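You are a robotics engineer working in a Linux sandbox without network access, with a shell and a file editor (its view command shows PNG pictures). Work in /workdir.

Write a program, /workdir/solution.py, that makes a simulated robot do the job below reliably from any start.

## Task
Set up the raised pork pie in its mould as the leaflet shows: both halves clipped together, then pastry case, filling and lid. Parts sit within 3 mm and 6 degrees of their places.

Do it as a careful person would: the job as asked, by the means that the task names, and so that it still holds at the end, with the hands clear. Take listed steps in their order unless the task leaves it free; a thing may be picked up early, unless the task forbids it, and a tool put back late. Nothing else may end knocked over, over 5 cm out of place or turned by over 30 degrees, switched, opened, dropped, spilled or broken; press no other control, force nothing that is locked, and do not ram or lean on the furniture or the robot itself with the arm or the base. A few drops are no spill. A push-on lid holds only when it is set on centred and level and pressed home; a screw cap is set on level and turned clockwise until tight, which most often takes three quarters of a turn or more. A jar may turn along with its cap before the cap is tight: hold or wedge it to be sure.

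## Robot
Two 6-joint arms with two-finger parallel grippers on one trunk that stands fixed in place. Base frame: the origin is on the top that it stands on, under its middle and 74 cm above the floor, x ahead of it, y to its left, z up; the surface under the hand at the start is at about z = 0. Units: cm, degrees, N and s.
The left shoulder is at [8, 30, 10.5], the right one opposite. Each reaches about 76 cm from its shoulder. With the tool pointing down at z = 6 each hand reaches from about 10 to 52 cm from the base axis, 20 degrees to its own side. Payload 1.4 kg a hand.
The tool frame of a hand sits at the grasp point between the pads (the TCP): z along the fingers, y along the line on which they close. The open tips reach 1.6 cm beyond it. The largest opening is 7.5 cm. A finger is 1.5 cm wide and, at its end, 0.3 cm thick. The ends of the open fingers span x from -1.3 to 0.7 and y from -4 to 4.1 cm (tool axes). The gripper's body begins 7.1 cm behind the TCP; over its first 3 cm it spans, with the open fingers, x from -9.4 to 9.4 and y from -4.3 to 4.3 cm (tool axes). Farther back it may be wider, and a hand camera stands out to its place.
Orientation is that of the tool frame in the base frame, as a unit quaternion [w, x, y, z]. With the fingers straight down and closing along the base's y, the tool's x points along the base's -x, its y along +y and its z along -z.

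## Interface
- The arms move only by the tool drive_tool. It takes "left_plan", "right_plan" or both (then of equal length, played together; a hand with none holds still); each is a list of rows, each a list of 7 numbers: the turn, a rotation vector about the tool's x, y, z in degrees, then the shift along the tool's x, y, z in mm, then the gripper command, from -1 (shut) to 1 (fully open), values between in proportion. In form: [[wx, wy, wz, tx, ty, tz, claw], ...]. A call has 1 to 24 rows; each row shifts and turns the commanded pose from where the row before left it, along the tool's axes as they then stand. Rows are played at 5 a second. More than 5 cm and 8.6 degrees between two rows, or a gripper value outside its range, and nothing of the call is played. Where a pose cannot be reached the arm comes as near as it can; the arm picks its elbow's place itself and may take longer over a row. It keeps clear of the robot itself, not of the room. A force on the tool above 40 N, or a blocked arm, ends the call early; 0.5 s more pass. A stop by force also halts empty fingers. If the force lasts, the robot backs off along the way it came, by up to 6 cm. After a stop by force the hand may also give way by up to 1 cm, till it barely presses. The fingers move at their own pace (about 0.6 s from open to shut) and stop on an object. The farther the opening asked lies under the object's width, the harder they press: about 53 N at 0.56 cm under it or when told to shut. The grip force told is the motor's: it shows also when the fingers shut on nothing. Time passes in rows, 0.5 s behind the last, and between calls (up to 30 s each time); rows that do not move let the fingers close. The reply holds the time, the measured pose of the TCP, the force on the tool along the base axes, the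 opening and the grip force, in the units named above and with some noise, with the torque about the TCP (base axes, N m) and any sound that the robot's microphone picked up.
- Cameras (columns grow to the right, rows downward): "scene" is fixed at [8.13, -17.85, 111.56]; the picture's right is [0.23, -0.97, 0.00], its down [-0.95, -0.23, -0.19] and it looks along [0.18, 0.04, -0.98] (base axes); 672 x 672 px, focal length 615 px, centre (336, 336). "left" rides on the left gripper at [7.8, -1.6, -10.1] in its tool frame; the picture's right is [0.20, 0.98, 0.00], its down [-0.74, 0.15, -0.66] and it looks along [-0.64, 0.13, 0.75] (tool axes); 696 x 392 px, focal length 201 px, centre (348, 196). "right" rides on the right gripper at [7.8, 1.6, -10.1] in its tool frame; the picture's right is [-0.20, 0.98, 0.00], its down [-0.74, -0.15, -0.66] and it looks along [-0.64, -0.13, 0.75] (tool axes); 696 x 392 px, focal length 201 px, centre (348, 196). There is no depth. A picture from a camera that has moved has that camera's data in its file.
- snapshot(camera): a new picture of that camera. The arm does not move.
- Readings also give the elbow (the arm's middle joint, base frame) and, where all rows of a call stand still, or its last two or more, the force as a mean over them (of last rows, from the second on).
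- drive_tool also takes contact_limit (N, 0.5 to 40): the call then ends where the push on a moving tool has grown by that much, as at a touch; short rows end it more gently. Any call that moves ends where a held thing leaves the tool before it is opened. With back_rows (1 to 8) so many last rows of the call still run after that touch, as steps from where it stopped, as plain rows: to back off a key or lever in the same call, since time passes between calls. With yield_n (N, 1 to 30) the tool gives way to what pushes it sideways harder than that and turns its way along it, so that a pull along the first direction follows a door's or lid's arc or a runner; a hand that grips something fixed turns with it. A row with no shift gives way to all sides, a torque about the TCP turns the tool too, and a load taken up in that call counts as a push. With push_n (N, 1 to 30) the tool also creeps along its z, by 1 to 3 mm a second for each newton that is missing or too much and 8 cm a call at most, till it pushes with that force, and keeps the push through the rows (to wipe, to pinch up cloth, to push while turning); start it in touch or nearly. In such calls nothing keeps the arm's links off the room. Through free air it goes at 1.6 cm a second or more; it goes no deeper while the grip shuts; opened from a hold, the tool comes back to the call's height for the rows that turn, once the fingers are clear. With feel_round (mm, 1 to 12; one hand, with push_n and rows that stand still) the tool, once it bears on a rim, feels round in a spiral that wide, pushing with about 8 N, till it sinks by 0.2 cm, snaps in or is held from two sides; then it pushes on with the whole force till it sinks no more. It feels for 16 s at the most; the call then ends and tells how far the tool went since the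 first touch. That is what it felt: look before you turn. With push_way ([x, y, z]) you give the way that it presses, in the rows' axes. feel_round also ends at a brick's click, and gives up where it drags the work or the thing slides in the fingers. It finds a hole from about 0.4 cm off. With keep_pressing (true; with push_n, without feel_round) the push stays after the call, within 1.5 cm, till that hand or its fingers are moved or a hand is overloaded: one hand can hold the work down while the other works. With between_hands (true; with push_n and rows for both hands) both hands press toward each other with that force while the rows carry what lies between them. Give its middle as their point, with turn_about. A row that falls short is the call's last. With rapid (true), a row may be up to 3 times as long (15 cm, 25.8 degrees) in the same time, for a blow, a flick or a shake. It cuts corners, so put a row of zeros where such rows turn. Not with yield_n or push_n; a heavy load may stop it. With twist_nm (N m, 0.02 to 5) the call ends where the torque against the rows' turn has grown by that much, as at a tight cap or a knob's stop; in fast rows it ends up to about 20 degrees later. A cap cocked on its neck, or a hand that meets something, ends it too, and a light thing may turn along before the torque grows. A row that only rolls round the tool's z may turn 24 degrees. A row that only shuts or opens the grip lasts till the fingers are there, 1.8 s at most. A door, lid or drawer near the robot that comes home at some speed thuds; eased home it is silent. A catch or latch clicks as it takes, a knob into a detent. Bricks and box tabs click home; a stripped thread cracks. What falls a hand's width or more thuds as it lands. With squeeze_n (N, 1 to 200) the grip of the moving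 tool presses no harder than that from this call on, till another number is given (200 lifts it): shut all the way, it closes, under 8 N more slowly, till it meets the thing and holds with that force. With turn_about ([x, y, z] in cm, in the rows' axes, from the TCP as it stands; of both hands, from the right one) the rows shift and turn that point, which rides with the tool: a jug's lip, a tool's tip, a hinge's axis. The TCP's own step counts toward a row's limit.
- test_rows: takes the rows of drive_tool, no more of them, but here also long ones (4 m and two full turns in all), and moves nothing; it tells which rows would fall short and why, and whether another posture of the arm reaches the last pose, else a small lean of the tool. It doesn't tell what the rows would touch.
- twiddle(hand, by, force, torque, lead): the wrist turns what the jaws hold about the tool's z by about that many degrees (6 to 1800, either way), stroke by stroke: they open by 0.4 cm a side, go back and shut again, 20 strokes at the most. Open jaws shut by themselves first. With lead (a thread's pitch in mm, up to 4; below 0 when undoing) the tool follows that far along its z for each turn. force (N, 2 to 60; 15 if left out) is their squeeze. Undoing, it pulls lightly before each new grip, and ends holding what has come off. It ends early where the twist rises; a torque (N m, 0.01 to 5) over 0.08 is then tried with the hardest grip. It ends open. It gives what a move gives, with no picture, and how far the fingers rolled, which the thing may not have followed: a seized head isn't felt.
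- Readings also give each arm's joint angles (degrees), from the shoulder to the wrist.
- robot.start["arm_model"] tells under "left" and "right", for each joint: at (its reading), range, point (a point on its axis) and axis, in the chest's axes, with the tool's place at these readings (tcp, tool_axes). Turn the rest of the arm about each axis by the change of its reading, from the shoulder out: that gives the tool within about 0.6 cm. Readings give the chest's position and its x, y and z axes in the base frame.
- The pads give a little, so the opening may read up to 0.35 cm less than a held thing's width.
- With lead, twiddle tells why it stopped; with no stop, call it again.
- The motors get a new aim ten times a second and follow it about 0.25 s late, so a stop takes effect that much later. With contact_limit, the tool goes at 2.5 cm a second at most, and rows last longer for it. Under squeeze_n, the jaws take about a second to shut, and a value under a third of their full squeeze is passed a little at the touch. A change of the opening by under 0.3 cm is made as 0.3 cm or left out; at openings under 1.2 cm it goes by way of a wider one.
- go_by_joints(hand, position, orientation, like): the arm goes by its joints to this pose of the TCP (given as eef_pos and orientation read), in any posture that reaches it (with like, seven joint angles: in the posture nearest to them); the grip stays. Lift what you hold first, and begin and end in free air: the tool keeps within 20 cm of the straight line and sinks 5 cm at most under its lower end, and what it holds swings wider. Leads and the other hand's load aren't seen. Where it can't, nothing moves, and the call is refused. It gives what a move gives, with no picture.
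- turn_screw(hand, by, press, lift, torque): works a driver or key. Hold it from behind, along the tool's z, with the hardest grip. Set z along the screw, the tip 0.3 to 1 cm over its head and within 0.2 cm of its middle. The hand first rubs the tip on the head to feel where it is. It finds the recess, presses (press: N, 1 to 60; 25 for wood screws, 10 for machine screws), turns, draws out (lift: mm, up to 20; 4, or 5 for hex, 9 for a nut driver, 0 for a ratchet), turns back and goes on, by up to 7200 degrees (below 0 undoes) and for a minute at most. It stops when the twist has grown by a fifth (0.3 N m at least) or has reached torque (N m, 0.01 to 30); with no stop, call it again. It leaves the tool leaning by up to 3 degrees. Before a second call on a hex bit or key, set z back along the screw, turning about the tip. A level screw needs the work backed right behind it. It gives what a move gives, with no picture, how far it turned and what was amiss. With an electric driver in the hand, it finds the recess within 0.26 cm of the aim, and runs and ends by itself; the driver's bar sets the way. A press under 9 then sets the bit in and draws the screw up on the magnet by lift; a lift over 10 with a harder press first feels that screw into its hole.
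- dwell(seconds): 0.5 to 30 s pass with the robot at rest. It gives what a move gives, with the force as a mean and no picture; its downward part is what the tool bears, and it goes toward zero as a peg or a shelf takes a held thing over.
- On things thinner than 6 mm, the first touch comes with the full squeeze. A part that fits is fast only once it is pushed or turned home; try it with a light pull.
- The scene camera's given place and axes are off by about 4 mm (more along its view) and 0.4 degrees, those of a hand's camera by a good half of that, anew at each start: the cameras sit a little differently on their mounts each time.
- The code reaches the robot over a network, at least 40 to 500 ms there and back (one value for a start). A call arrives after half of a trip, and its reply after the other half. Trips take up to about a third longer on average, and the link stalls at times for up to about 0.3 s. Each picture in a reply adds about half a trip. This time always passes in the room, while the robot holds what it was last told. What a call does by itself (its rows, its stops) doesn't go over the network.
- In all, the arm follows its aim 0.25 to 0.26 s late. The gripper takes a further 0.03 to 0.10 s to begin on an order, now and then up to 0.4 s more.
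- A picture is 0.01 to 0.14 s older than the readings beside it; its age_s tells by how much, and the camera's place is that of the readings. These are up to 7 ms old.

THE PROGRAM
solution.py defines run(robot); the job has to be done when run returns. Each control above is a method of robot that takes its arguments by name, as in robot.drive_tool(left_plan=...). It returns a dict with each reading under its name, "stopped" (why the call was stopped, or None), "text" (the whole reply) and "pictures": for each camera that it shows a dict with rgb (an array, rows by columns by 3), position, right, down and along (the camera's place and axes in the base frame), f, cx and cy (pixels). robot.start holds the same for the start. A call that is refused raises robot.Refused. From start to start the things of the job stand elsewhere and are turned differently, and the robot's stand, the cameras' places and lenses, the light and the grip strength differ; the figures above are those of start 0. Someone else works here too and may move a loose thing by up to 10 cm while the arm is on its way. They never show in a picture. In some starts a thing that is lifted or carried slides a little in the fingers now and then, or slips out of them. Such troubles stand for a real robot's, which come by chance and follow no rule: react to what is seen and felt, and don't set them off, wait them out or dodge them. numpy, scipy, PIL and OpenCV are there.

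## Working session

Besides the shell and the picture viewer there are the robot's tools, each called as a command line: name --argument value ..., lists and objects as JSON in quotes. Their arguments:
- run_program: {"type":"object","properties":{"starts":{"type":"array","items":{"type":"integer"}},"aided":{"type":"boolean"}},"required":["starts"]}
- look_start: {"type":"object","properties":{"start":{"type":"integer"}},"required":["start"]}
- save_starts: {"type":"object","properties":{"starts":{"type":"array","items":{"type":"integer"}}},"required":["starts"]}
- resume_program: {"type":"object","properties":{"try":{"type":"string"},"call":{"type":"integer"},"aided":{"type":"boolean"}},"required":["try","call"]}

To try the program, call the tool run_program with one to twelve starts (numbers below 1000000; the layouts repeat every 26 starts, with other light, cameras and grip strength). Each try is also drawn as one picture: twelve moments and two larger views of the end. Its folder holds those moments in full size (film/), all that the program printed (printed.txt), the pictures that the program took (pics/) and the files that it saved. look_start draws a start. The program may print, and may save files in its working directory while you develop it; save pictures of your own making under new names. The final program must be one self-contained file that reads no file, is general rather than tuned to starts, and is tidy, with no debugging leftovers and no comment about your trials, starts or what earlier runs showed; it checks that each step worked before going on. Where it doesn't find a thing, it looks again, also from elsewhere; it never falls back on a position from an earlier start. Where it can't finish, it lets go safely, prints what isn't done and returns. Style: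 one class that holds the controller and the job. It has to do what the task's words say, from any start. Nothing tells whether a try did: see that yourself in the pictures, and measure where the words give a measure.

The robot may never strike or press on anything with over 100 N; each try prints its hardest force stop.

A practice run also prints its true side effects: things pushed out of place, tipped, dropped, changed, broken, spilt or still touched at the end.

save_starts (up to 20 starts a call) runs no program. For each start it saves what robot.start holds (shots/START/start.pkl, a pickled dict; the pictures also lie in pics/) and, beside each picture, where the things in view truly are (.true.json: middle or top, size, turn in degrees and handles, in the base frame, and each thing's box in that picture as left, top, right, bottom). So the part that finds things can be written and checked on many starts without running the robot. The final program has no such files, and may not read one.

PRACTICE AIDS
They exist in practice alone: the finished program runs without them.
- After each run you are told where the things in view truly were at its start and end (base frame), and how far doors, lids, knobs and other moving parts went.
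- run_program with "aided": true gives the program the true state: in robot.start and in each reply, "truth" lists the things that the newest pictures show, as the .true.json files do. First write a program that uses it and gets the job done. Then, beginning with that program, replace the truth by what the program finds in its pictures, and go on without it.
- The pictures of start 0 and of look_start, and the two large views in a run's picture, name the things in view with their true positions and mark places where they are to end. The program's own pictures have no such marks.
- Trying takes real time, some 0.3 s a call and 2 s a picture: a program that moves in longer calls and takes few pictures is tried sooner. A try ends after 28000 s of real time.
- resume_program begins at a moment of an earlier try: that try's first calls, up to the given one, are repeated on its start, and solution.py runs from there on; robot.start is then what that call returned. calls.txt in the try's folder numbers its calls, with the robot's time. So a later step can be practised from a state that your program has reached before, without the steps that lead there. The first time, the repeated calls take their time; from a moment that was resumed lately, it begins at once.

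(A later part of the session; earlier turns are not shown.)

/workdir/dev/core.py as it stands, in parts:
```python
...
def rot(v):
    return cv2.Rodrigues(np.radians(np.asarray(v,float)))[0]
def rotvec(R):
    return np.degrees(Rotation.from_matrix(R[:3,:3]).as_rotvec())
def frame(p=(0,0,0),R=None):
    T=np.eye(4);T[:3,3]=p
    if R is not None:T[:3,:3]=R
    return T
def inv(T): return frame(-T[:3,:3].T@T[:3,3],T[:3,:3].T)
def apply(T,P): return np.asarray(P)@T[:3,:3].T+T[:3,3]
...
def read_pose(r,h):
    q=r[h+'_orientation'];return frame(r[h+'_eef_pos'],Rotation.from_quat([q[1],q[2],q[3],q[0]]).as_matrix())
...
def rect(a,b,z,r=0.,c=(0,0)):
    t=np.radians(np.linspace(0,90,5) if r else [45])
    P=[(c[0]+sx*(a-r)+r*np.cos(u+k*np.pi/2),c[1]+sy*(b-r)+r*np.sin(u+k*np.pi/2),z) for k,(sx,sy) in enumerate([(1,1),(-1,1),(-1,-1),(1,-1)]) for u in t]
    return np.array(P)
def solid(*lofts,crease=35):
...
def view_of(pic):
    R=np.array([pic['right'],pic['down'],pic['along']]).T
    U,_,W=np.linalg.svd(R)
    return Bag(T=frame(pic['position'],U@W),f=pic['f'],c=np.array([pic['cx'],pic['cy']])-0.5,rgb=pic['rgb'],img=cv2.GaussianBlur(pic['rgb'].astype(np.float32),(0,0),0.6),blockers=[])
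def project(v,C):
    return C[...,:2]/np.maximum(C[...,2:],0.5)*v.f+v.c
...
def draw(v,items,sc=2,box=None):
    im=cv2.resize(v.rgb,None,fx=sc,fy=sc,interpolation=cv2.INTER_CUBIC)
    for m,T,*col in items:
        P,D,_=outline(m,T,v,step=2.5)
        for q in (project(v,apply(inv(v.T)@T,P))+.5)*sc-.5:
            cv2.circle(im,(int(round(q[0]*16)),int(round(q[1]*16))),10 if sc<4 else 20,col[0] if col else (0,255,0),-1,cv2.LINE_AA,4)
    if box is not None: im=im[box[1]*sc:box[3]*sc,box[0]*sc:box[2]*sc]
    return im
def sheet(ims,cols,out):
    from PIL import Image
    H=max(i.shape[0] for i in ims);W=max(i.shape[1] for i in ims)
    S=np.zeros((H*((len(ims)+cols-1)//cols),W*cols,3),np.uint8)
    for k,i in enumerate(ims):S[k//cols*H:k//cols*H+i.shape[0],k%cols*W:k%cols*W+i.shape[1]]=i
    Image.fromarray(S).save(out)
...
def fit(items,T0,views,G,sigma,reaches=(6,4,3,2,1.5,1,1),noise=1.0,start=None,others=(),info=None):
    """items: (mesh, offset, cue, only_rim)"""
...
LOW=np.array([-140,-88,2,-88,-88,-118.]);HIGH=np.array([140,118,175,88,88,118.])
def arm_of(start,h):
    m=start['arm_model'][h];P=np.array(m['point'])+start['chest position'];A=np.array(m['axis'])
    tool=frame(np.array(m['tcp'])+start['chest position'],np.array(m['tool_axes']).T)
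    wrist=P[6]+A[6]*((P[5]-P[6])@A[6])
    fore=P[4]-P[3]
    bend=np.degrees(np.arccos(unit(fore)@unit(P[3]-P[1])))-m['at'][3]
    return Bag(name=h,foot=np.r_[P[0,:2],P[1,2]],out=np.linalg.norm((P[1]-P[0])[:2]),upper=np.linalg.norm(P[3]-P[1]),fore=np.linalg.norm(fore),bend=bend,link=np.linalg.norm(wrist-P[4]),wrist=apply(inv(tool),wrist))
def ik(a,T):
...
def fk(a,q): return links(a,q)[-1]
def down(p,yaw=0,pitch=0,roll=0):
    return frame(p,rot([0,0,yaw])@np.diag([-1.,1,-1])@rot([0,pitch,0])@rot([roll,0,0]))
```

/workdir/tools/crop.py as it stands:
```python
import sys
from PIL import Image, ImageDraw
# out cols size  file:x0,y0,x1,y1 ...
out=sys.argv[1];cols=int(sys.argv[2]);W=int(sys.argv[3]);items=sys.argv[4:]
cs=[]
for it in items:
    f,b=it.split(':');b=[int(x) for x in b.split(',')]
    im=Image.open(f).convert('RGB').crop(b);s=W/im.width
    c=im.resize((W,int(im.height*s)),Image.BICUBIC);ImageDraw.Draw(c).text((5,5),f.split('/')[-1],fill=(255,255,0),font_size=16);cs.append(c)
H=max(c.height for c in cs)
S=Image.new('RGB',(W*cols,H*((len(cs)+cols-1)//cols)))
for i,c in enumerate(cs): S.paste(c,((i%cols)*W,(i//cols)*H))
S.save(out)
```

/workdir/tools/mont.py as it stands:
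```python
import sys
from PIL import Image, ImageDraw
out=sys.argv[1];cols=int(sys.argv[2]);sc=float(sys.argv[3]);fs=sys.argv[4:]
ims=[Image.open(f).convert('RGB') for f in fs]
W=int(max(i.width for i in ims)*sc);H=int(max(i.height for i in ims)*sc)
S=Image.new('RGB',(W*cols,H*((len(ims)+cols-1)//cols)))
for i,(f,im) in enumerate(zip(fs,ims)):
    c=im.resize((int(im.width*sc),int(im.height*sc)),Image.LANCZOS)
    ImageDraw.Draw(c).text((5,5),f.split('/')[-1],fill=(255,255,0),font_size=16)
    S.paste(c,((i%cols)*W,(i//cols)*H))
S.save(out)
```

```bash
cd /workdir/dev; cat > t4.py <<'E'
import pickle,sys
from core import *
np.set_printoptions(precision=2,suppress=True,linewidth=200)
board=solid([rect(28,14,0),rect(28,14,1.5)])
plate=solid([rect(8,4.5,1.5,1.5),rect(8,4.5,1.8,1.5)]);I=np.eye(4)
for s in (1,4):
    st,log=pickle.load(open(f'../runs/006_start{s}/log.pkl','rb'))
    b=[t for t in st['truth'] if t['name']=='mould base'][0]['centre'];B=frame([b[0],b[1],0],rot([0,0,-90]))
    a=arm_of(st,'right');rows=[]
    for e in log:
        v=view_of(e['pic']);R=read_pose(e['r'],'right');q=ik(a,R)
        T,sc,H=fit([(board,I,red_in,True),(plate,I,red_out,True)],B,[v],R@frame([0,0,-13]),[1,1,1,4,4,4],reaches=(16,12,12,8,6,4,3,2,1.5,1,1))
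        Tt=B@inv(T)@v.T@inv(frame([7.85,1.62,-10.05],rot([-29.54,-36.26,96.83])))
        rows.append((e['tag'],ik(a,e['cmd']),q,ik(a,Tt),sc,e['cmd'][:3,3],R[:3,3],Tt[:3,3]))
    c0=rows[0][1];print('start',s,'read-cmd',rows[0][2]-c0,'true-read',rows[0][3]-rows[0][2])
    for j in range(6):
        k=[r for r in rows if r[0]==f'j{j}']
        print(j,'cmd ',np.array([r[1][j] for r in k])-c0[j]);print('  read',np.array([r[2][j] for r in k])-c0[j]);print('  t-r ',np.array([r[3][j]-r[2][j] for r in k]))
    for r in rows[-10:]:print(r[0],r[2]-r[1],r[3]-r[2],round(r[4],2),r[5],r[6],r[7])
E
python3 t4.py
```

```text
start 1 read-cmd [  0.12  -0.28 -11.01  10.87  -0.39   0.28] true-read [-0.31  0.29 -1.44  2.47  1.81  1.82]
0 cmd  [ 0.3  0.6  0.9  1.2  1.5  1.8  1.5  1.2  0.9  0.6  0.3  0.  -0.3 -0.6 -0.9 -0.6 -0.3  0. ]
  read [ 0.28  0.38  0.54  0.73  1.2   1.53  1.43  1.36  1.15  0.99  0.48  0.26 -0.1  -0.33 -0.73 -0.65 -0.42 -0.4 ]
  t-r  [-0.48 -0.56 -0.46 -0.46 -0.46 -0.47 -0.36 -0.28 -0.1  -0.13 -0.12 -0.18 -0.17 -0.17 -0.19 -0.28 -0.52 -0.51]
1 cmd  [ 0.23  0.53  0.83  1.13  1.43  1.73  1.43  1.13  0.83  0.53  0.23 -0.07 -0.37 -0.67 -0.97 -0.67 -0.37 -0.07]
  read [-0.16 -0.24  0.12  0.45  0.61  0.79  0.82  0.81  0.71  0.74  0.81  0.88  0.39  0.36  0.01  0.05 -0.03 -0.02]
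  t-r  [0.21 0.35 0.29 0.26 0.21 0.33 0.32 0.33 0.44 0.42 0.33 0.25 0.34 0.39 0.27 0.23 0.3  0.28]
2 cmd  [-10.97 -10.67 -10.37 -10.07  -9.77  -9.47  -9.77 -10.07 -10.37 -10.67 -10.97 -11.27 -11.57 -11.87 -12.17 -11.87 -11.57 -11.27]
  read [-11.33 -11.28 -10.48 -10.09 -10.01  -9.7   -9.76  -9.87  -9.97 -10.45 -10.82 -11.16 -11.51 -11.49 -11.46 -11.88 -11.8  -11.88]
  t-r  [-1.35 -1.41 -1.39 -1.56 -1.35 -1.59 -1.55 -1.42 -1.34 -1.51 -1.51 -1.57 -1.35 -1.36 -1.6  -1.58 -1.59 -1.45]
3 cmd  [11.94 12.54 13.14 13.74 14.34 14.94 14.34 13.74 13.14 12.54 11.94 11.34 10.74 10.14  9.54 10.14 10.74 11.34]
  read [11.74 11.94 12.47 12.89 13.8  14.79 14.48 14.01 13.43 13.44 12.58 12.33 11.22 10.84 10.4  10.41 10.52 10.96]
  t-r  [2.37 2.4  2.32 2.43 2.33 2.37 2.28 2.61 2.63 2.54 2.67 2.68 2.59 2.6  2.64 2.56 2.46 2.41]
4 cmd  [ 0.6  1.2  1.8  2.4  3.   3.6  3.   2.4  1.8  1.2  0.6  0.  -0.6 -1.2 -1.8 -1.2 -0.6  0. ]
  read [ 0.17  0.85  1.11  1.92  2.6   3.28  3.18  2.83  2.02  1.21  1.21  0.49 -0.21 -1.04 -1.34 -1.26 -0.81 -0.43]
  t-r  [1.86 1.8  1.8  1.85 1.73 1.78 1.89 1.93 1.98 2.03 2.03 1.99 1.92 2.01 2.02 1.91 1.87 1.79]
5 cmd  [ 0.6  1.2  1.8  2.4  3.   3.6  3.   2.4  1.8  1.2  0.6  0.  -0.6 -1.2 -1.8 -1.2 -0.6  0. ]
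  read [ 0.17  0.72  1.24  1.92  2.51  3.    2.96  2.77  2.18  1.46  0.92  0.38 -0.29 -0.9  -1.61 -1.5  -1.15 -0.52]
  t-r  [1.74 1.7  1.81 1.84 1.7  1.83 1.88 1.82 1.77 1.8  1.81 1.74 1.76 1.77 1.87 1.76 1.66 1.63]
z [ 0.03  0.43 -0.52  0.52 -0.19 -0.45] [-0.45  0.11 -1.19  2.5   1.95  1.76] 0.4 [29. -2. 10.] [28.97 -1.96  9.96] [29.19 -2.92 10.6 ]
z [ 0.14  0.26 -0.12  0.2  -0.06 -0.19] [-0.51  0.01 -0.97  2.4   1.86  1.66] 0.36 [29. -2.  8.] [28.91 -1.97  7.9 ] [29.14 -2.95  8.51]
z [ 0.09 -0.26  0.23  0.12 -0.13 -0.08] [-0.43 -0.09 -0.85  2.39  1.97  1.59] 0.32 [29. -2.  6.] [28.85 -2.06  6.07] [29.06 -3.04  6.7 ]
z [ 0.11  0.25  0.97 -0.54 -0.12 -0.05] [-0.44  0.29 -1.26  2.42  1.98  1.48] 0.34 [29. -2.  8.] [28.79 -2.12  7.45] [29.09 -2.99  8.01]
z [ 0.06  0.3   1.02 -0.65 -0.12 -0.11] [-0.46  0.2  -1.26  2.27  1.88  1.61] 0.38 [29. -2. 10.] [28.86 -2.09  9.39] [29.15 -2.93  9.99]
z [ 0.02 -0.01  0.99 -0.55 -0.19 -0.14] [-0.44  0.35 -1.47  2.43  1.94  1.7 ] 0.44 [29. -2. 12.] [28.87 -2.08 11.59] [29.15 -2.94 12.19]
z [ 0.02 -0.19 -0.57  0.38 -0.17 -0.06] [-0.38 -0.29 -0.56  2.1   2.02  1.67] 0.43 [29. -2.  6.] [29.03 -1.86  6.34] [29.21 -2.84  6.95]
touch [-0.07 -1.33 -2.24  3.1  -0.04 -0.07] [-0.31 -0.28 -0.51  2.09  1.85  1.7 ] 0.4 [29. -2.  2.] [29.07 -1.97  3.8 ] [29.19 -2.88  4.37]
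touch [ 0.01 -1.34 -2.19  3.17 -0.06 -0.15] [-0.39 -0.26 -0.58  2.09  1.88  1.78] 0.4 [29. -2.  2.] [29.   -1.98  3.79] [29.18 -2.89  4.38]
touch [-0.13  0.78 -2.74  3.23 -0.1  -0.13] [-0.24 -0.11 -0.82  1.97  1.94  1.75] 0.47 [29. -2.  7.] [28.97 -2.15  7.77] [29.15 -2.94  8.38]
start 4 read-cmd [ -0.03  -0.47 -10.51  10.99  -0.23  -0.14] true-read [-0.76 -1.69  1.3  -0.87 -1.21 -0.54]
0 cmd  [ 0.3  0.6  0.9  1.2  1.5  1.8  1.5  1.2  0.9  0.6  0.3  0.  -0.3 -0.6 -0.9 -0.6 -0.3  0. ]
  read [-0.01  0.51  0.73  1.04  1.35  1.62  1.57  1.42  1.27  0.92  0.71  0.47  0.21 -0.25 -0.68 -0.5  -0.4  -0.33]
  t-r  [-0.78 -0.77 -0.78 -0.74 -0.77 -0.77 -0.71 -0.55 -0.41 -0.39 -0.43 -0.45 -0.44 -0.42 -0.44 -0.64 -0.73 -0.78]
1 cmd  [-0.91 -0.61 -0.31 -0.01  0.29  0.59  0.29 -0.01 -0.31 -0.61 -0.91 -1.21 -1.51 -1.81 -2.11 -1.81 -1.51 -1.21]
  read [-0.64 -0.62 -0.66 -0.17 -0.17  0.27  0.21  0.18  0.13  0.15 -0.17 -0.22 -0.62 -0.85 -1.19 -1.21 -1.19 -1.23]
  t-r  [-1.78 -1.79 -1.75 -1.79 -1.79 -1.78 -1.73 -1.7  -1.61 -1.66 -1.73 -1.69 -1.62 -1.71 -1.68 -1.67 -1.69 -1.63]
2 cmd  [ -9.67  -9.37  -9.07  -8.77  -8.47  -8.17  -8.47  -8.77  -9.07  -9.37  -9.67  -9.97 -10.27 -10.57 -10.87 -10.57 -10.27  -9.97]
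  read [-10.18  -9.94  -9.72  -9.33  -8.77  -8.85  -8.83  -8.78  -8.83  -9.66  -9.67  -9.78  -9.78 -10.43 -10.52 -10.65 -10.7  -10.65]
  t-r  [1.35 1.33 1.33 1.31 1.26 1.32 1.31 1.25 1.31 1.34 1.34 1.39 1.31 1.3  1.22 1.29 1.34 1.29]
3 cmd  [11.78 12.38 12.98 13.58 14.18 14.78 14.18 13.58 12.98 12.38 11.78 11.18 10.58  9.98  9.38  9.98 10.58 11.18]
  read [11.78 12.31 12.65 13.15 13.76 14.13 14.13 14.03 13.34 12.9  11.9  11.52 11.18 10.41  9.66 10.   10.43 10.97]
  t-r  [-0.83 -0.91 -0.81 -0.87 -0.8  -0.79 -0.81 -0.82 -0.72 -0.75 -0.82 -0.73 -0.85 -0.83 -0.86 -0.79 -0.94 -0.92]
4 cmd  [ 0.6  1.2  1.8  2.4  3.   3.6  3.   2.4  1.8  1.2  0.6 -0.  -0.6 -1.2 -1.8 -1.2 -0.6 -0. ]
  read [ 0.44  0.56  1.26  2.06  2.75  2.75  2.75  2.4   2.17  1.6   1.02  0.34 -0.35 -0.93 -1.5  -1.39 -1.03 -0.23]
  t-r  [-1.3  -1.18 -1.14 -1.2  -1.19 -1.19 -1.19 -1.11 -1.05 -1.08 -1.1  -1.05 -0.97 -0.97 -1.04 -1.16 -1.04 -1.22]
5 cmd  [ 0.6  1.2  1.8  2.4  3.   3.6  3.   2.4  1.8  1.2  0.6  0.  -0.6 -1.2 -1.8 -1.2 -0.6  0. ]
  read [ 0.01  1.03  1.31  1.8   2.5   2.98  2.9   2.49  2.    1.34  0.82  0.4  -0.15 -0.81 -1.45 -1.43 -1.14 -0.48]
  t-r  [-0.54 -0.75 -0.67 -0.63 -0.69 -0.67 -0.58 -0.52 -0.5  -0.52 -0.55 -0.5  -0.44 -0.49 -0.5  -0.52 -0.55 -0.54]
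z [-0.18 -0.24  0.02 -0.   -0.13 -0.52] [-0.59 -1.73  1.32 -0.72 -1.11 -0.41] 0.61 [ 34. -32.  10.] [ 33.99 -32.09  10.1 ] [ 33.7  -32.07  10.34]
z [-0.01 -0.61 -0.16  0.21 -0.15 -0.35] [-0.75 -2.04  1.69 -1.07 -1.08 -0.45] 0.57 [ 34. -32.   8.] [ 34.02 -31.99   8.35] [ 33.72 -32.06   8.58]
z [ 0.03 -0.58 -0.27  0.4  -0.14 -0.08] [-0.76 -2.05  1.76 -1.15 -1.07 -0.49] 0.54 [ 34. -32.   6.] [ 34.02 -31.95   6.39] [ 33.72 -32.03   6.61]
z [ 0.06  0.35  0.69 -0.34 -0.07 -0.05] [-0.79 -2.05  1.77 -1.21 -1.15 -0.51] 0.56 [ 34. -32.   8.] [ 33.79 -31.94   7.57] [ 33.51 -32.01   7.77]
z [-0.03  0.44  1.16 -0.56 -0.16 -0.15] [-0.7  -1.96  1.62 -1.06 -1.07 -0.43] 0.58 [ 34. -32.  10.] [ 33.69 -31.96   9.34] [ 33.41 -32.     9.55]
z [-0.02  0.5   0.98 -0.54 -0.17 -0.14] [-0.69 -1.73  1.38 -0.98 -1.06 -0.45] 0.63 [ 34. -32.  12.] [ 33.82 -31.96  11.38] [ 33.6  -32.01  11.58]
z [ 0.06 -1.01 -0.03  0.13 -0.06 -0.17] [-0.76 -1.97  1.65 -1.02 -1.09 -0.36] 0.53 [ 34. -32.   6.] [ 34.04 -31.97   6.48] [ 33.75 -32.03   6.7 ]
touch [ 0.15 -1.85 -1.92  3.77  0.   -0.08] [-0.78 -2.04  1.84 -1.28 -1.17 -0.41] 0.49 [ 34. -32.   2.] [ 33.78 -31.92   3.77] [ 33.51 -31.97   3.96]
touch [ 0.15 -1.94 -1.85  3.68 -0.01 -0.08] [-0.77 -1.95  1.77 -1.18 -1.15 -0.39] 0.49 [ 34. -32.   2.] [ 33.79 -31.92   3.78] [ 33.51 -31.97   3.96]
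touch [ 0.    0.23 -3.3   3.76 -0.07 -0.11] [-0.61 -1.81  1.54 -1.12 -1.09 -0.4 ] 0.56 [ 34. -32.   7.] [ 34.06 -31.99   8.36] [ 33.85 -31.99   8.54]
```

```bash
cd /workdir/dev; cat > exp.py <<'E'
import pickle
from core import *
np.set_printoptions(precision=2,suppress=True,linewidth=200)
class X:
    def __init__(s,robot):
        s.robot=robot;s.st=robot.start;s.log=[];s.r=s.st
        s.arms={h:arm_of(s.st,h) for h in('left','right')};s.cmd={h:read_pose(s.st,h) for h in s.arms}
    def go(s,h,T,claw=1,tail=0,**kw):
        q=ik(s.arms[h],T)
        if (q<LOW).any() or (q>HIGH).any(): print('limit',T[:3,3],q);return
        T0=s.cmd[h];a=s.arms[h];q0=ik(a,T0)
        n=int(max(1,np.ceil(np.linalg.norm(T[:3,3]-T0[:3,3])/2.5),np.ceil(np.abs(q-q0).max()/6)))
        P=[fk(a,q0+(q-q0)*i/n) for i in range(n+1)]
        for i in range(n+1):P[i][:3,3]=T0[:3,3]+(T[:3,3]-T0[:3,3])*i/n
        rows=[list(rotvec(inv(A)@B))+list((inv(A)@B)[:3,3]*10)+[claw] for A,B in zip(P,P[1:])]+[[0]*6+[claw]]*tail
        for i in range(0,len(rows),24): s.r=s.robot.drive_tool(**{h+'_plan':rows[i:i+24]},**kw)
        s.cmd[h]=T.copy()
        if s.r['stopped']:print(s.r['stopped'])
        return s.r
    def snap(s,*cams,tag=''):
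        for c in cams:
            p=s.robot.snapshot(camera=c)
            s.log.append(dict(h=c,r=s.r,pic=p['pictures'][c],tag=tag,truth=p.get('truth')))
    def save(s):pickle.dump((s.st,s.log),open('log.pkl','wb'))
E
cat > ../solution.py <<'E'
import sys
sys.path.insert(0,'/workdir/dev')
from exp import *
def run(robot):
    x=X(robot);L,R='left','right'
    x.go(R,down([39,-29,14]));x.go(R,down([29,-6,13]))
    x.go(L,down([39,29,14]));x.go(L,down([29,14,13],-90))
    for c in [1,.6,.2,-.2,-.6,-1]:
        x.go(R,x.cmd[R],c,4);x.go(L,x.cmd[L],c,4);x.snap(L,R,tag='open')
    x.go(L,down([29,10,12],-90,20),1)
    for yaw in [0,45,90,135,-30]:
        x.go(R,down([29,-5,7 if yaw>=0 else 9],yaw),1,2);x.snap(L,R,'scene',tag='gripper')
    x.go(L,down([29,29,14],0),1);x.go(R,down([29,-5,13],0))
    for name,p in [('half',[40,0]),('case',[40,-17]),('fill',[38,-26]),('lid',[28.5,-22])]:
        for yaw,pitch in [(0,0),(60,0),(120,0),(-50,0),(0,35)]:
            T=down([p[0],p[1],10.5],yaw,pitch)@frame([-3 if not pitch else 0,0,0])
            if x.go(R,T,1,1):x.snap(R,tag=name)
    x.go(R,down([29,-15,12],0))
    for yaw,pitch,d in [(-60,0,0),(0,0,0),(60,0,0),(120,0,0)]:
        if x.go(R,down([19.5,-15,9.5],yaw,pitch),1,1):x.snap(R,tag='clip')
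    x.save()
E
```

```text
(no output)
```

run_program --starts '[1]' --aided true

```text
start 1: the program crashed; ended at 5 s after 4 calls; force stops 0; side effects: none; picture: runs/007_start1/film.png
truly, at the start (base frame, cm): mould half middle [26.0, 23.8, 3.9], turned 76.0 degrees; mould half middle [40.5, 0.3, 4.1], turned 128.0 degrees; mould clip middle [19.5, 11.0, 4.3], turned -90.0 degrees; mould clip middle [19.5, -15.0, 4.3], turned -90.0 degrees; pastry case middle [41.2, -16.7, 4.3], turned 64.0 degrees; pork filling middle [37.9, -26.0, 3.6], turned 6.0 degrees; pastry lid middle [28.5, -22.0, 3.7], turned -90.0 degrees; mould base middle [29.0, -2.0, 1.9], turned -90.0 degrees; red prep board middle [29.0, -2.0, 1.8], turned -90.0 degrees; pork pie leaflet middle [57.8, -1.2, 13.3], turned -88.0 degrees
truly, at the end (base frame, cm): mould half middle [26.0, 23.8, 3.9], turned 76.0 degrees; mould half middle [40.5, 0.3, 4.1], turned 128.0 degrees; mould clip middle [19.5, 11.0, 4.3], turned -90.0 degrees; mould clip middle [19.5, -15.0, 4.3], turned -90.0 degrees; pastry case middle [41.2, -16.7, 4.3], turned 64.0 degrees; pork filling middle [37.9, -26.0, 3.6], turned 6.0 degrees; pastry lid middle [28.5, -22.0, 3.7], turned -90.0 degrees; mould base middle [29.0, -2.0, 1.9], turned -90.0 degrees; red prep board middle [29.0, -2.0, 1.8], turned -90.0 degrees; pork pie leaflet middle [57.8, -1.2, 13.3], turned -88.0 degrees
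Traceback (most recent call last):
  File "solution.py", line 7, in run
    x.go(L,down([39,29,14]));x.go(L,down([29,14,13],-90))
                             ~~~~^^^^^^^^^^^^^^^^^^^^^^^^
  File "/workdir/dev/exp.py", line 16, in go
    for i in range(0,len(rows),24): s.r=s.robot.drive_tool(**{h+'_plan':rows[i:i+24]},**kw)
                                        ~~~~~~~~~~~~~~~~~~^^^^^^^^^^^^^^^^^^^^^^^^^^^^^^^^^
Refused: row 1 steps farther than a row can; nothing moved
```

```bash
cd /workdir/dev; sed -i 's|np.ceil(np.abs(q-q0).max()/6)))|np.ceil(np.abs(q-q0).max()/6),np.ceil(np.linalg.norm(rotvec(inv(T0)@T))/5.5)))|' exp.py; grep -n "n=int" exp.py; cat ../solution.py | head -8
```

```text
12:        n=int(max(1,np.ceil(np.linalg.norm(T[:3,3]-T0[:3,3])/2.5),np.ceil(np.abs(q-q0).max()/6),np.ceil(np.linalg.norm(rotvec(inv(T0)@T))/5.5)))
import sys
sys.path.insert(0,'/workdir/dev')
from exp import *
def run(robot):
    x=X(robot);L,R='left','right'
    x.go(R,down([39,-29,14]));x.go(R,down([29,-6,13]))
    x.go(L,down([39,29,14]));x.go(L,down([29,14,13],-90))
    for c in [1,.6,.2,-.2,-.6,-1]:
```

run_program --starts '[1]' --aided true

```text
start 1: the program ran to its end; ended at 123 s after 87 calls; force stops 0; side effects: none; picture: runs/008_start1/film.png
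truly, at the start (base frame, cm): mould half middle [26.0, 23.8, 3.9], turned 76.0 degrees; mould half middle [40.5, 0.3, 4.1], turned 128.0 degrees; mould clip middle [19.5, 11.0, 4.3], turned -90.0 degrees; mould clip middle [19.5, -15.0, 4.3], turned -90.0 degrees; pastry case middle [41.2, -16.7, 4.3], turned 64.0 degrees; pork filling middle [37.9, -26.0, 3.6], turned 6.0 degrees; pastry lid middle [28.5, -22.0, 3.7], turned -90.0 degrees; mould base middle [29.0, -2.0, 1.9], turned -90.0 degrees; red prep board middle [29.0, -2.0, 1.8], turned -90.0 degrees; pork pie leaflet middle [57.8, -1.2, 13.3], turned -88.0 degrees
truly, at the end (base frame, cm): mould half middle [26.0, 23.8, 3.9], turned 76.0 degrees; mould half middle [40.5, 0.3, 4.1], turned 128.0 degrees; mould clip middle [19.5, 11.0, 4.3], turned -90.0 degrees; mould clip middle [19.5, -15.0, 4.3], turned -90.0 degrees; pastry case middle [41.2, -16.7, 4.3], turned 64.0 degrees; pork filling middle [37.9, -26.0, 3.6], turned 6.0 degrees; pastry lid middle [28.5, -22.0, 3.7], turned -90.0 degrees; mould base middle [29.0, -2.0, 1.9], turned -90.0 degrees; red prep board middle [29.0, -2.0, 1.8], turned -90.0 degrees; pork pie leaflet middle [57.8, -1.2, 13.3], turned -88.0 degrees
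limit [29. 10. 12.] [-52.36  28.23  76.73  91.12 -12.06  35.93]
limit [43.   0.  10.5] [ 35.94  63.93 -40.71 156.78  -0.    35.94]
limit [41.5  2.6 10.5] [ 44.02  64.51 -50.32 165.8   -0.   -15.98]
limit [38.5  2.6 10.5] [ 50.26  56.18  25.84  97.97  -0.   -69.74]
limit [41.93 -2.3  10.5 ] [32.13 46.81 43.28 89.92 -0.   82.13]
limit [40.   0.  10.5] [ 32.48  73.14 -88.52 225.95 -17.94  27.54]
limit [ 40.  -17.   10.5] [ 15.43  71.35 -34.02 176.69  -8.78  12.74]
limit [ 38.  -26.   10.5] [  5.08  58.71  37.17 119.01  -2.91   4.16]
limit [ 28.5 -22.   10.5] [12.67 32.06 83.52 98.76 -7.23 10.43]
```

```bash
cd /workdir/dev; cat > load.py <<'E'
import pickle
from core import *
np.set_printoptions(precision=2,suppress=True,linewidth=200)
board=solid([rect(28,14,0),rect(28,14,1.5)])
plate=solid([rect(8,4.5,1.5,1.5),rect(8,4.5,1.8,1.5)]);I=np.eye(4)
def load(run):
    st,log=pickle.load(open(f'../runs/{run}/log.pkl','rb'))
    b=[t for t in st['truth'] if t['name']=='mould base'][0]['centre'];B=frame([b[0],b[1],0],rot([0,0,-90]))
    for e in log:
        v=e['v']=view_of(e['pic'])
        if e['h']=='scene':G,sg=v.T,[.6,.6,.6,.5,.5,.5]
        else:
            R=read_pose(e['r'],e['h']);e['M']=inv(R)@v.T;G,sg=R@frame([0,0,-13]),[1,1,1,4,4,4]
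        T,e['s'],H=fit([(board,I,red_in,True),(plate,I,red_out,True)],B,[v],G,sg,reaches=(16,12,12,8,6,4,3,2,1.5,1,1))
        v.T=B@inv(T)@v.T
    return st,log,B
E
cat > t5.py <<'E'
from load import *
st,log,B=load('008_start1')
for i,e in enumerate(log):print(i,e['h'][0],e['tag'],round(e['s'],2),e['r']['right_gripper_width'],end=' | ')
print(np.mean([e['M'] for e in log if e['h']=='left'],0).round(4).tolist());print(np.mean([e['M'] for e in log if e['h']=='right'],0).round(4).tolist())
sheet([draw(log[i]['v'],[],3,(200,100,500,392)) for i in (12,15,18,21)],2,'/tmp/a.png')
E
python3 t5.py
```

```text
0 l open 0.43 7.5 | 1 r open 0.51 7.5 | 2 l open 0.38 6.01 | 3 r open 0.53 6.01 | 4 l open 0.42 4.51 | 5 r open 0.5 4.51 | 6 l open 0.5 2.99 | 7 r open 0.51 2.99 | 8 l open 0.5 1.5 | 9 r open 0.51 1.5 | 10 l open 0.5 0.0 | 11 r open 0.49 0.0 | 12 l gripper 0.5 7.44 | 13 r gripper 0.47 7.44 | 14 s gripper 0.43 7.44 | 15 l gripper 0.5 7.44 | 16 r gripper 0.44 7.44 | 17 s gripper 0.43 7.44 | 18 l gripper 0.5 7.44 | 19 r gripper 0.42 7.44 | 20 s gripper 0.43 7.44 | 21 l gripper 0.5 7.44 | 22 r gripper 0.42 7.44 | 23 s gripper 0.43 7.44 | 24 l gripper 0.5 7.44 | 25 r gripper 0.4 7.44 | 26 s gripper 0.49 7.44 | 27 r case 0.51 7.44 | 28 r case 0.4 7.44 | 29 r case 0.39 7.44 | 30 r case 0.48 7.44 | 31 r fill 0.41 7.44 | 32 r fill 0.39 7.44 | 33 r fill 0.31 7.44 | 34 r fill 0.73 7.44 | 35 r lid 0.46 7.44 | 36 r lid 0.39 7.44 | 37 r lid 0.27 7.44 | 38 r lid 0.52 7.44 | 39 r clip 0.45 7.44 | 40 r clip 0.48 7.44 | 41 r clip 0.31 7.44 | 42 r clip 0.47 7.44 | [[0.2024, -0.7386, -0.643, 7.9022], [0.9793, 0.1527, 0.1329, -1.5951], [0.0, -0.6566, 0.7542, -10.0567], [0.0, 0.0, 0.0, 1.0]]
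[[-0.2035, -0.7387, -0.6425, 7.7896], [0.9791, -0.1538, -0.1332, 1.606], [-0.0004, -0.6562, 0.7546, -10.0527], [0.0, 0.0, 0.0, 1.0]]
```

View /tmp/a.png

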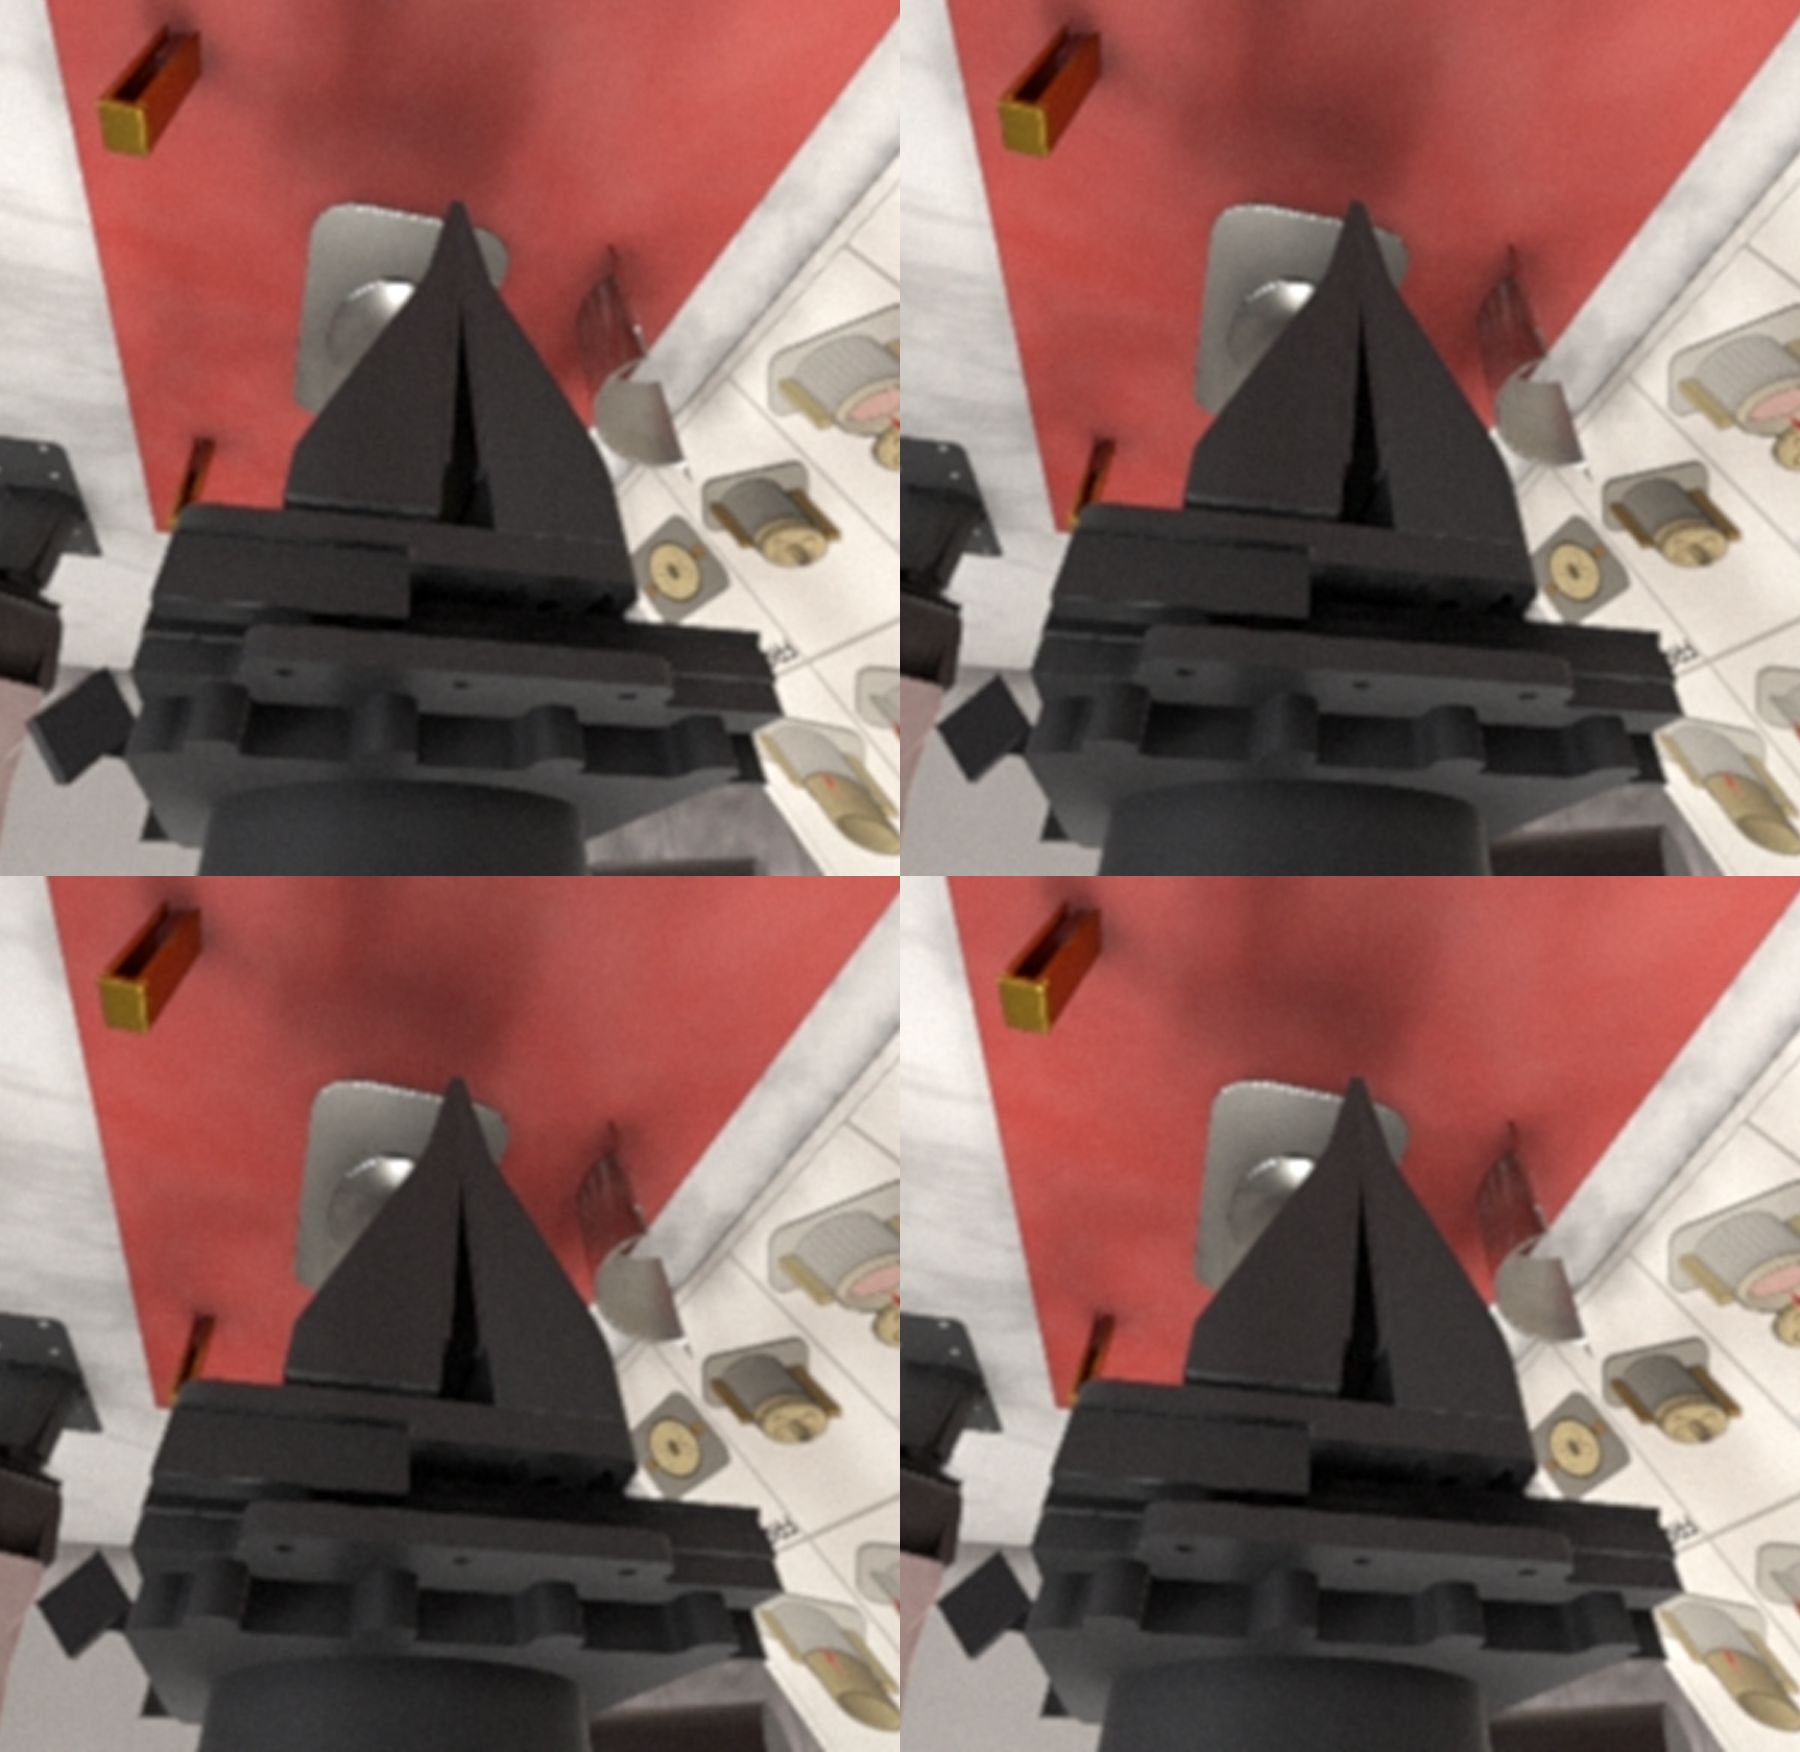

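```bash
cd /workdir/dev; cat > t6.py <<'E'
from load import *
ims=[]
for s in range(12):
    st=pickle.load(open(f'../shots/{s}/start.pkl','rb'))
    for h in ('left','right'):
        v=view_of(st['pictures'][h]);M=inv(read_pose(st,h))@v.T
        if h=='left':
            g=v.img.mean(2);tips=[]
            for x0,x1 in ((270,305),(390,420)):
                m=g[135:195,x0:x1]<85;ys,xs=np.nonzero(m);y=ys.min();tips.append((round(xs[ys<=y+1].mean()+x0,1),int(y+135)))
            print(s,h,v.f,M[:3,3],rotvec(M),st[h+'_gripper_width'],[(float(a),b) for a,b in tips])
E
python3 t6.py
cat > ../solution.py <<'E'
import sys
sys.path.insert(0,'/workdir/dev')
from exp import *
def run(robot):
    x=X(robot);L,R='left','right'
    x.go(R,down([39,-29,14]));x.go(R,down([29,-6,13]))
    x.go(L,down([39,29,14]));x.go(L,down([33,16,12],0))
    x.go(L,down([35,14,8],-20,-15,0),1)
    for yaw in [0,45,90,135,160]:
        x.go(R,down([29,-4,8],yaw),1,2);x.snap(L,R,tag='gripper')
    x.go(R,down([29,-4,10],90),1,2)
    x.go(L,down([29,29,14],0),1);x.go(R,down([29,-5,13],0))
    for name,p in [('half',[40,0]),('case',[41,-17]),('lid',[28.5,-22])]:
        for yaw,pitch,roll,d in [(0,0,0,2),(60,0,0,2),(120,0,0,0),(-40,0,0,0),(20,-25,0,0),(20,-30,0,-7)]:
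            T=down([p[0],p[1],10],yaw,pitch,roll)@frame([d,0,0]);T[2,3]=10
            if x.go(R,T,1,1):x.snap(R,tag=name)
    x.go(R,down([30,-8,10],0));x.go(R,down([30,-9,4.5],0));x.snap(R,tag='lidlow')
    x.go(R,down([30,-9,12],0))
    x.save()
E
```

```text
0 left 201.2 [  7.79  -1.7  -10.06] [-34.5  -27.93  74.7 ] 7.49 [(285.2, 156), (402.6, 175)]
1 left 201.2 [  7.78  -1.54 -10.03] [-34.22 -27.93  74.7 ] 7.5 [(293.7, 158), (405.0, 177)]
2 left 201.2 [  7.74  -1.58 -10.04] [-34.31 -28.04  74.72] 7.51 [(287.7, 155), (402.0, 175)]
3 left 201.2 [  7.79  -1.54 -10.09] [-34.29 -27.9   74.64] 7.5 [(293.0, 159), (404.2, 178)]
4 left 201.2 [  7.84  -1.7  -10.01] [-34.34 -27.9   74.75] 7.5 [(291.0, 158), (402.0, 177)]
5 left 201.2 [  7.73  -1.55 -10.06] [-34.28 -27.84  74.67] 7.5 [(290.2, 158), (403.0, 177)]
6 left 201.2 [  7.9   -1.67 -10.04] [-34.33 -27.98  74.73] 7.51 [(290.3, 135), (401.1, 175)]
7 left 201.2 [  7.81  -1.71 -10.02] [-34.31 -27.93  74.78] 7.5 [(286.4, 151), (402.1, 172)]
8 left 201.2 [  7.74  -1.65 -10.07] [-34.46 -27.98  74.79] 7.49 [(287.0, 157), (399.2, 176)]
9 left 201.2 [  7.8   -1.64 -10.04] [-34.35 -28.18  74.59] 7.49 [(294.3, 135), (404.2, 175)]
10 left 201.2 [  7.89  -1.62 -10.04] [-34.38 -27.92  74.63] 7.5 [(291.5, 157), (403.0, 176)]
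11 left 201.2 [  7.72  -1.62 -10.03] [-34.25 -28.    74.76] 7.49 [(291.5, 160), (404.0, 179)]
```

run_program --starts '[27]' --aided true

```text
start 27: the program ran to its end; ended at 81 s after 57 calls; force stops 0; side effects: none; picture: runs/009_start27/film.png
truly, at the start (base frame, cm): mould half middle [26.0, 23.8, 3.9], turned 76.0 degrees; mould half middle [40.5, 0.3, 4.1], turned 128.0 degrees; mould clip middle [19.5, 11.0, 4.3], turned -90.0 degrees; mould clip middle [19.5, -15.0, 4.3], turned -90.0 degrees; pastry case middle [41.2, -16.7, 4.3], turned 64.0 degrees; pork filling middle [37.9, -26.0, 3.6], turned 6.0 degrees; pastry lid middle [28.5, -22.0, 3.7], turned -90.0 degrees; mould base middle [29.0, -2.0, 1.9], turned -90.0 degrees; red prep board middle [29.0, -2.0, 1.8], turned -90.0 degrees; pork pie leaflet middle [57.8, -1.2, 13.3], turned -88.0 degrees
truly, at the end (base frame, cm): mould half middle [26.0, 23.8, 3.9], turned 76.0 degrees; mould half middle [40.5, 0.3, 4.1], turned 128.0 degrees; mould clip middle [19.5, 11.0, 4.3], turned -90.0 degrees; mould clip middle [19.5, -15.0, 4.3], turned -90.0 degrees; pastry case middle [41.2, -16.7, 4.3], turned 64.0 degrees; pork filling middle [37.9, -26.0, 3.6], turned 6.0 degrees; pastry lid middle [28.5, -22.0, 3.7], turned -90.0 degrees; mould base middle [29.0, -2.0, 1.9], turned -90.0 degrees; red prep board middle [29.0, -2.0, 1.8], turned -90.0 degrees; pork pie leaflet middle [57.8, -1.2, 13.3], turned -88.0 degrees
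limit [38.  0. 10.] [39.5  53.21 32.75 94.04 -0.   39.5 ]
limit [39.   -1.73 10.  ] [ 42.34  56.62  26.24  97.14  -0.   -17.66]
limit [40.  0. 10.] [ 46.75  49.14  40.27  90.59  -0.   -73.25]
limit [40.  0. 10.] [36.02 48.19 41.99 89.82 -0.   76.02]
```

```bash
cd /workdir/dev; cat > t7.py <<'E'
from load import *
st,log,B=load('009_start27')
for i,e in enumerate(log):print(i,e['h'][0],e['tag'],round(e['s'],2),end=' | ')
ims=[]
for i in (0,2,4,8):
    v=log[i]['v'];e=log[i+1];Tt=e['v'].T@inv(e['M'])
    im=draw(v,[],3)
    for P,col in (([0,0,0],(0,255,0)),([0,3.75,0],(0,255,255)),([0,-3.75,0],(0,255,255)),([0,3.75,1.6],(255,255,0)),([0,-3.75,1.6],(255,255,0)),([-4.4,0,-7.1],(255,0,255))):
        q=(project(v,apply(inv(v.T)@Tt,P))+.5)*3;cv2.circle(im,(int(q[0]),int(q[1])),3,col,-1)
    ims.append((255*(im[150:1000,:900]/255.)**.6).astype(np.uint8))
sheet(ims,2,'/tmp/a.png')
E
python3 t7.py
```

```text
0 l gripper 0.54 | 1 r gripper 0.54 | 2 l gripper 0.53 | 3 r gripper 0.52 | 4 l gripper 0.53 | 5 r gripper 0.42 | 6 l gripper 0.53 | 7 r gripper 0.59 | 8 l gripper 0.54 | 9 r gripper 0.62 | 10 r half 0.48 | 11 r half 0.75 | 12 r case 0.49 | 13 r case 0.46 | 14 r case 0.36 | 15 r case 0.51 | 16 r case 0.3 | 17 r case 0.35 | 18 r lid 0.54 | 19 r lid 0.51 | 20 r lid 0.43 | 21 r lid 0.58 | 22 r lid 0.56 | 23 r lid 0.54 | 24 r lidlow 0.51 | 
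```

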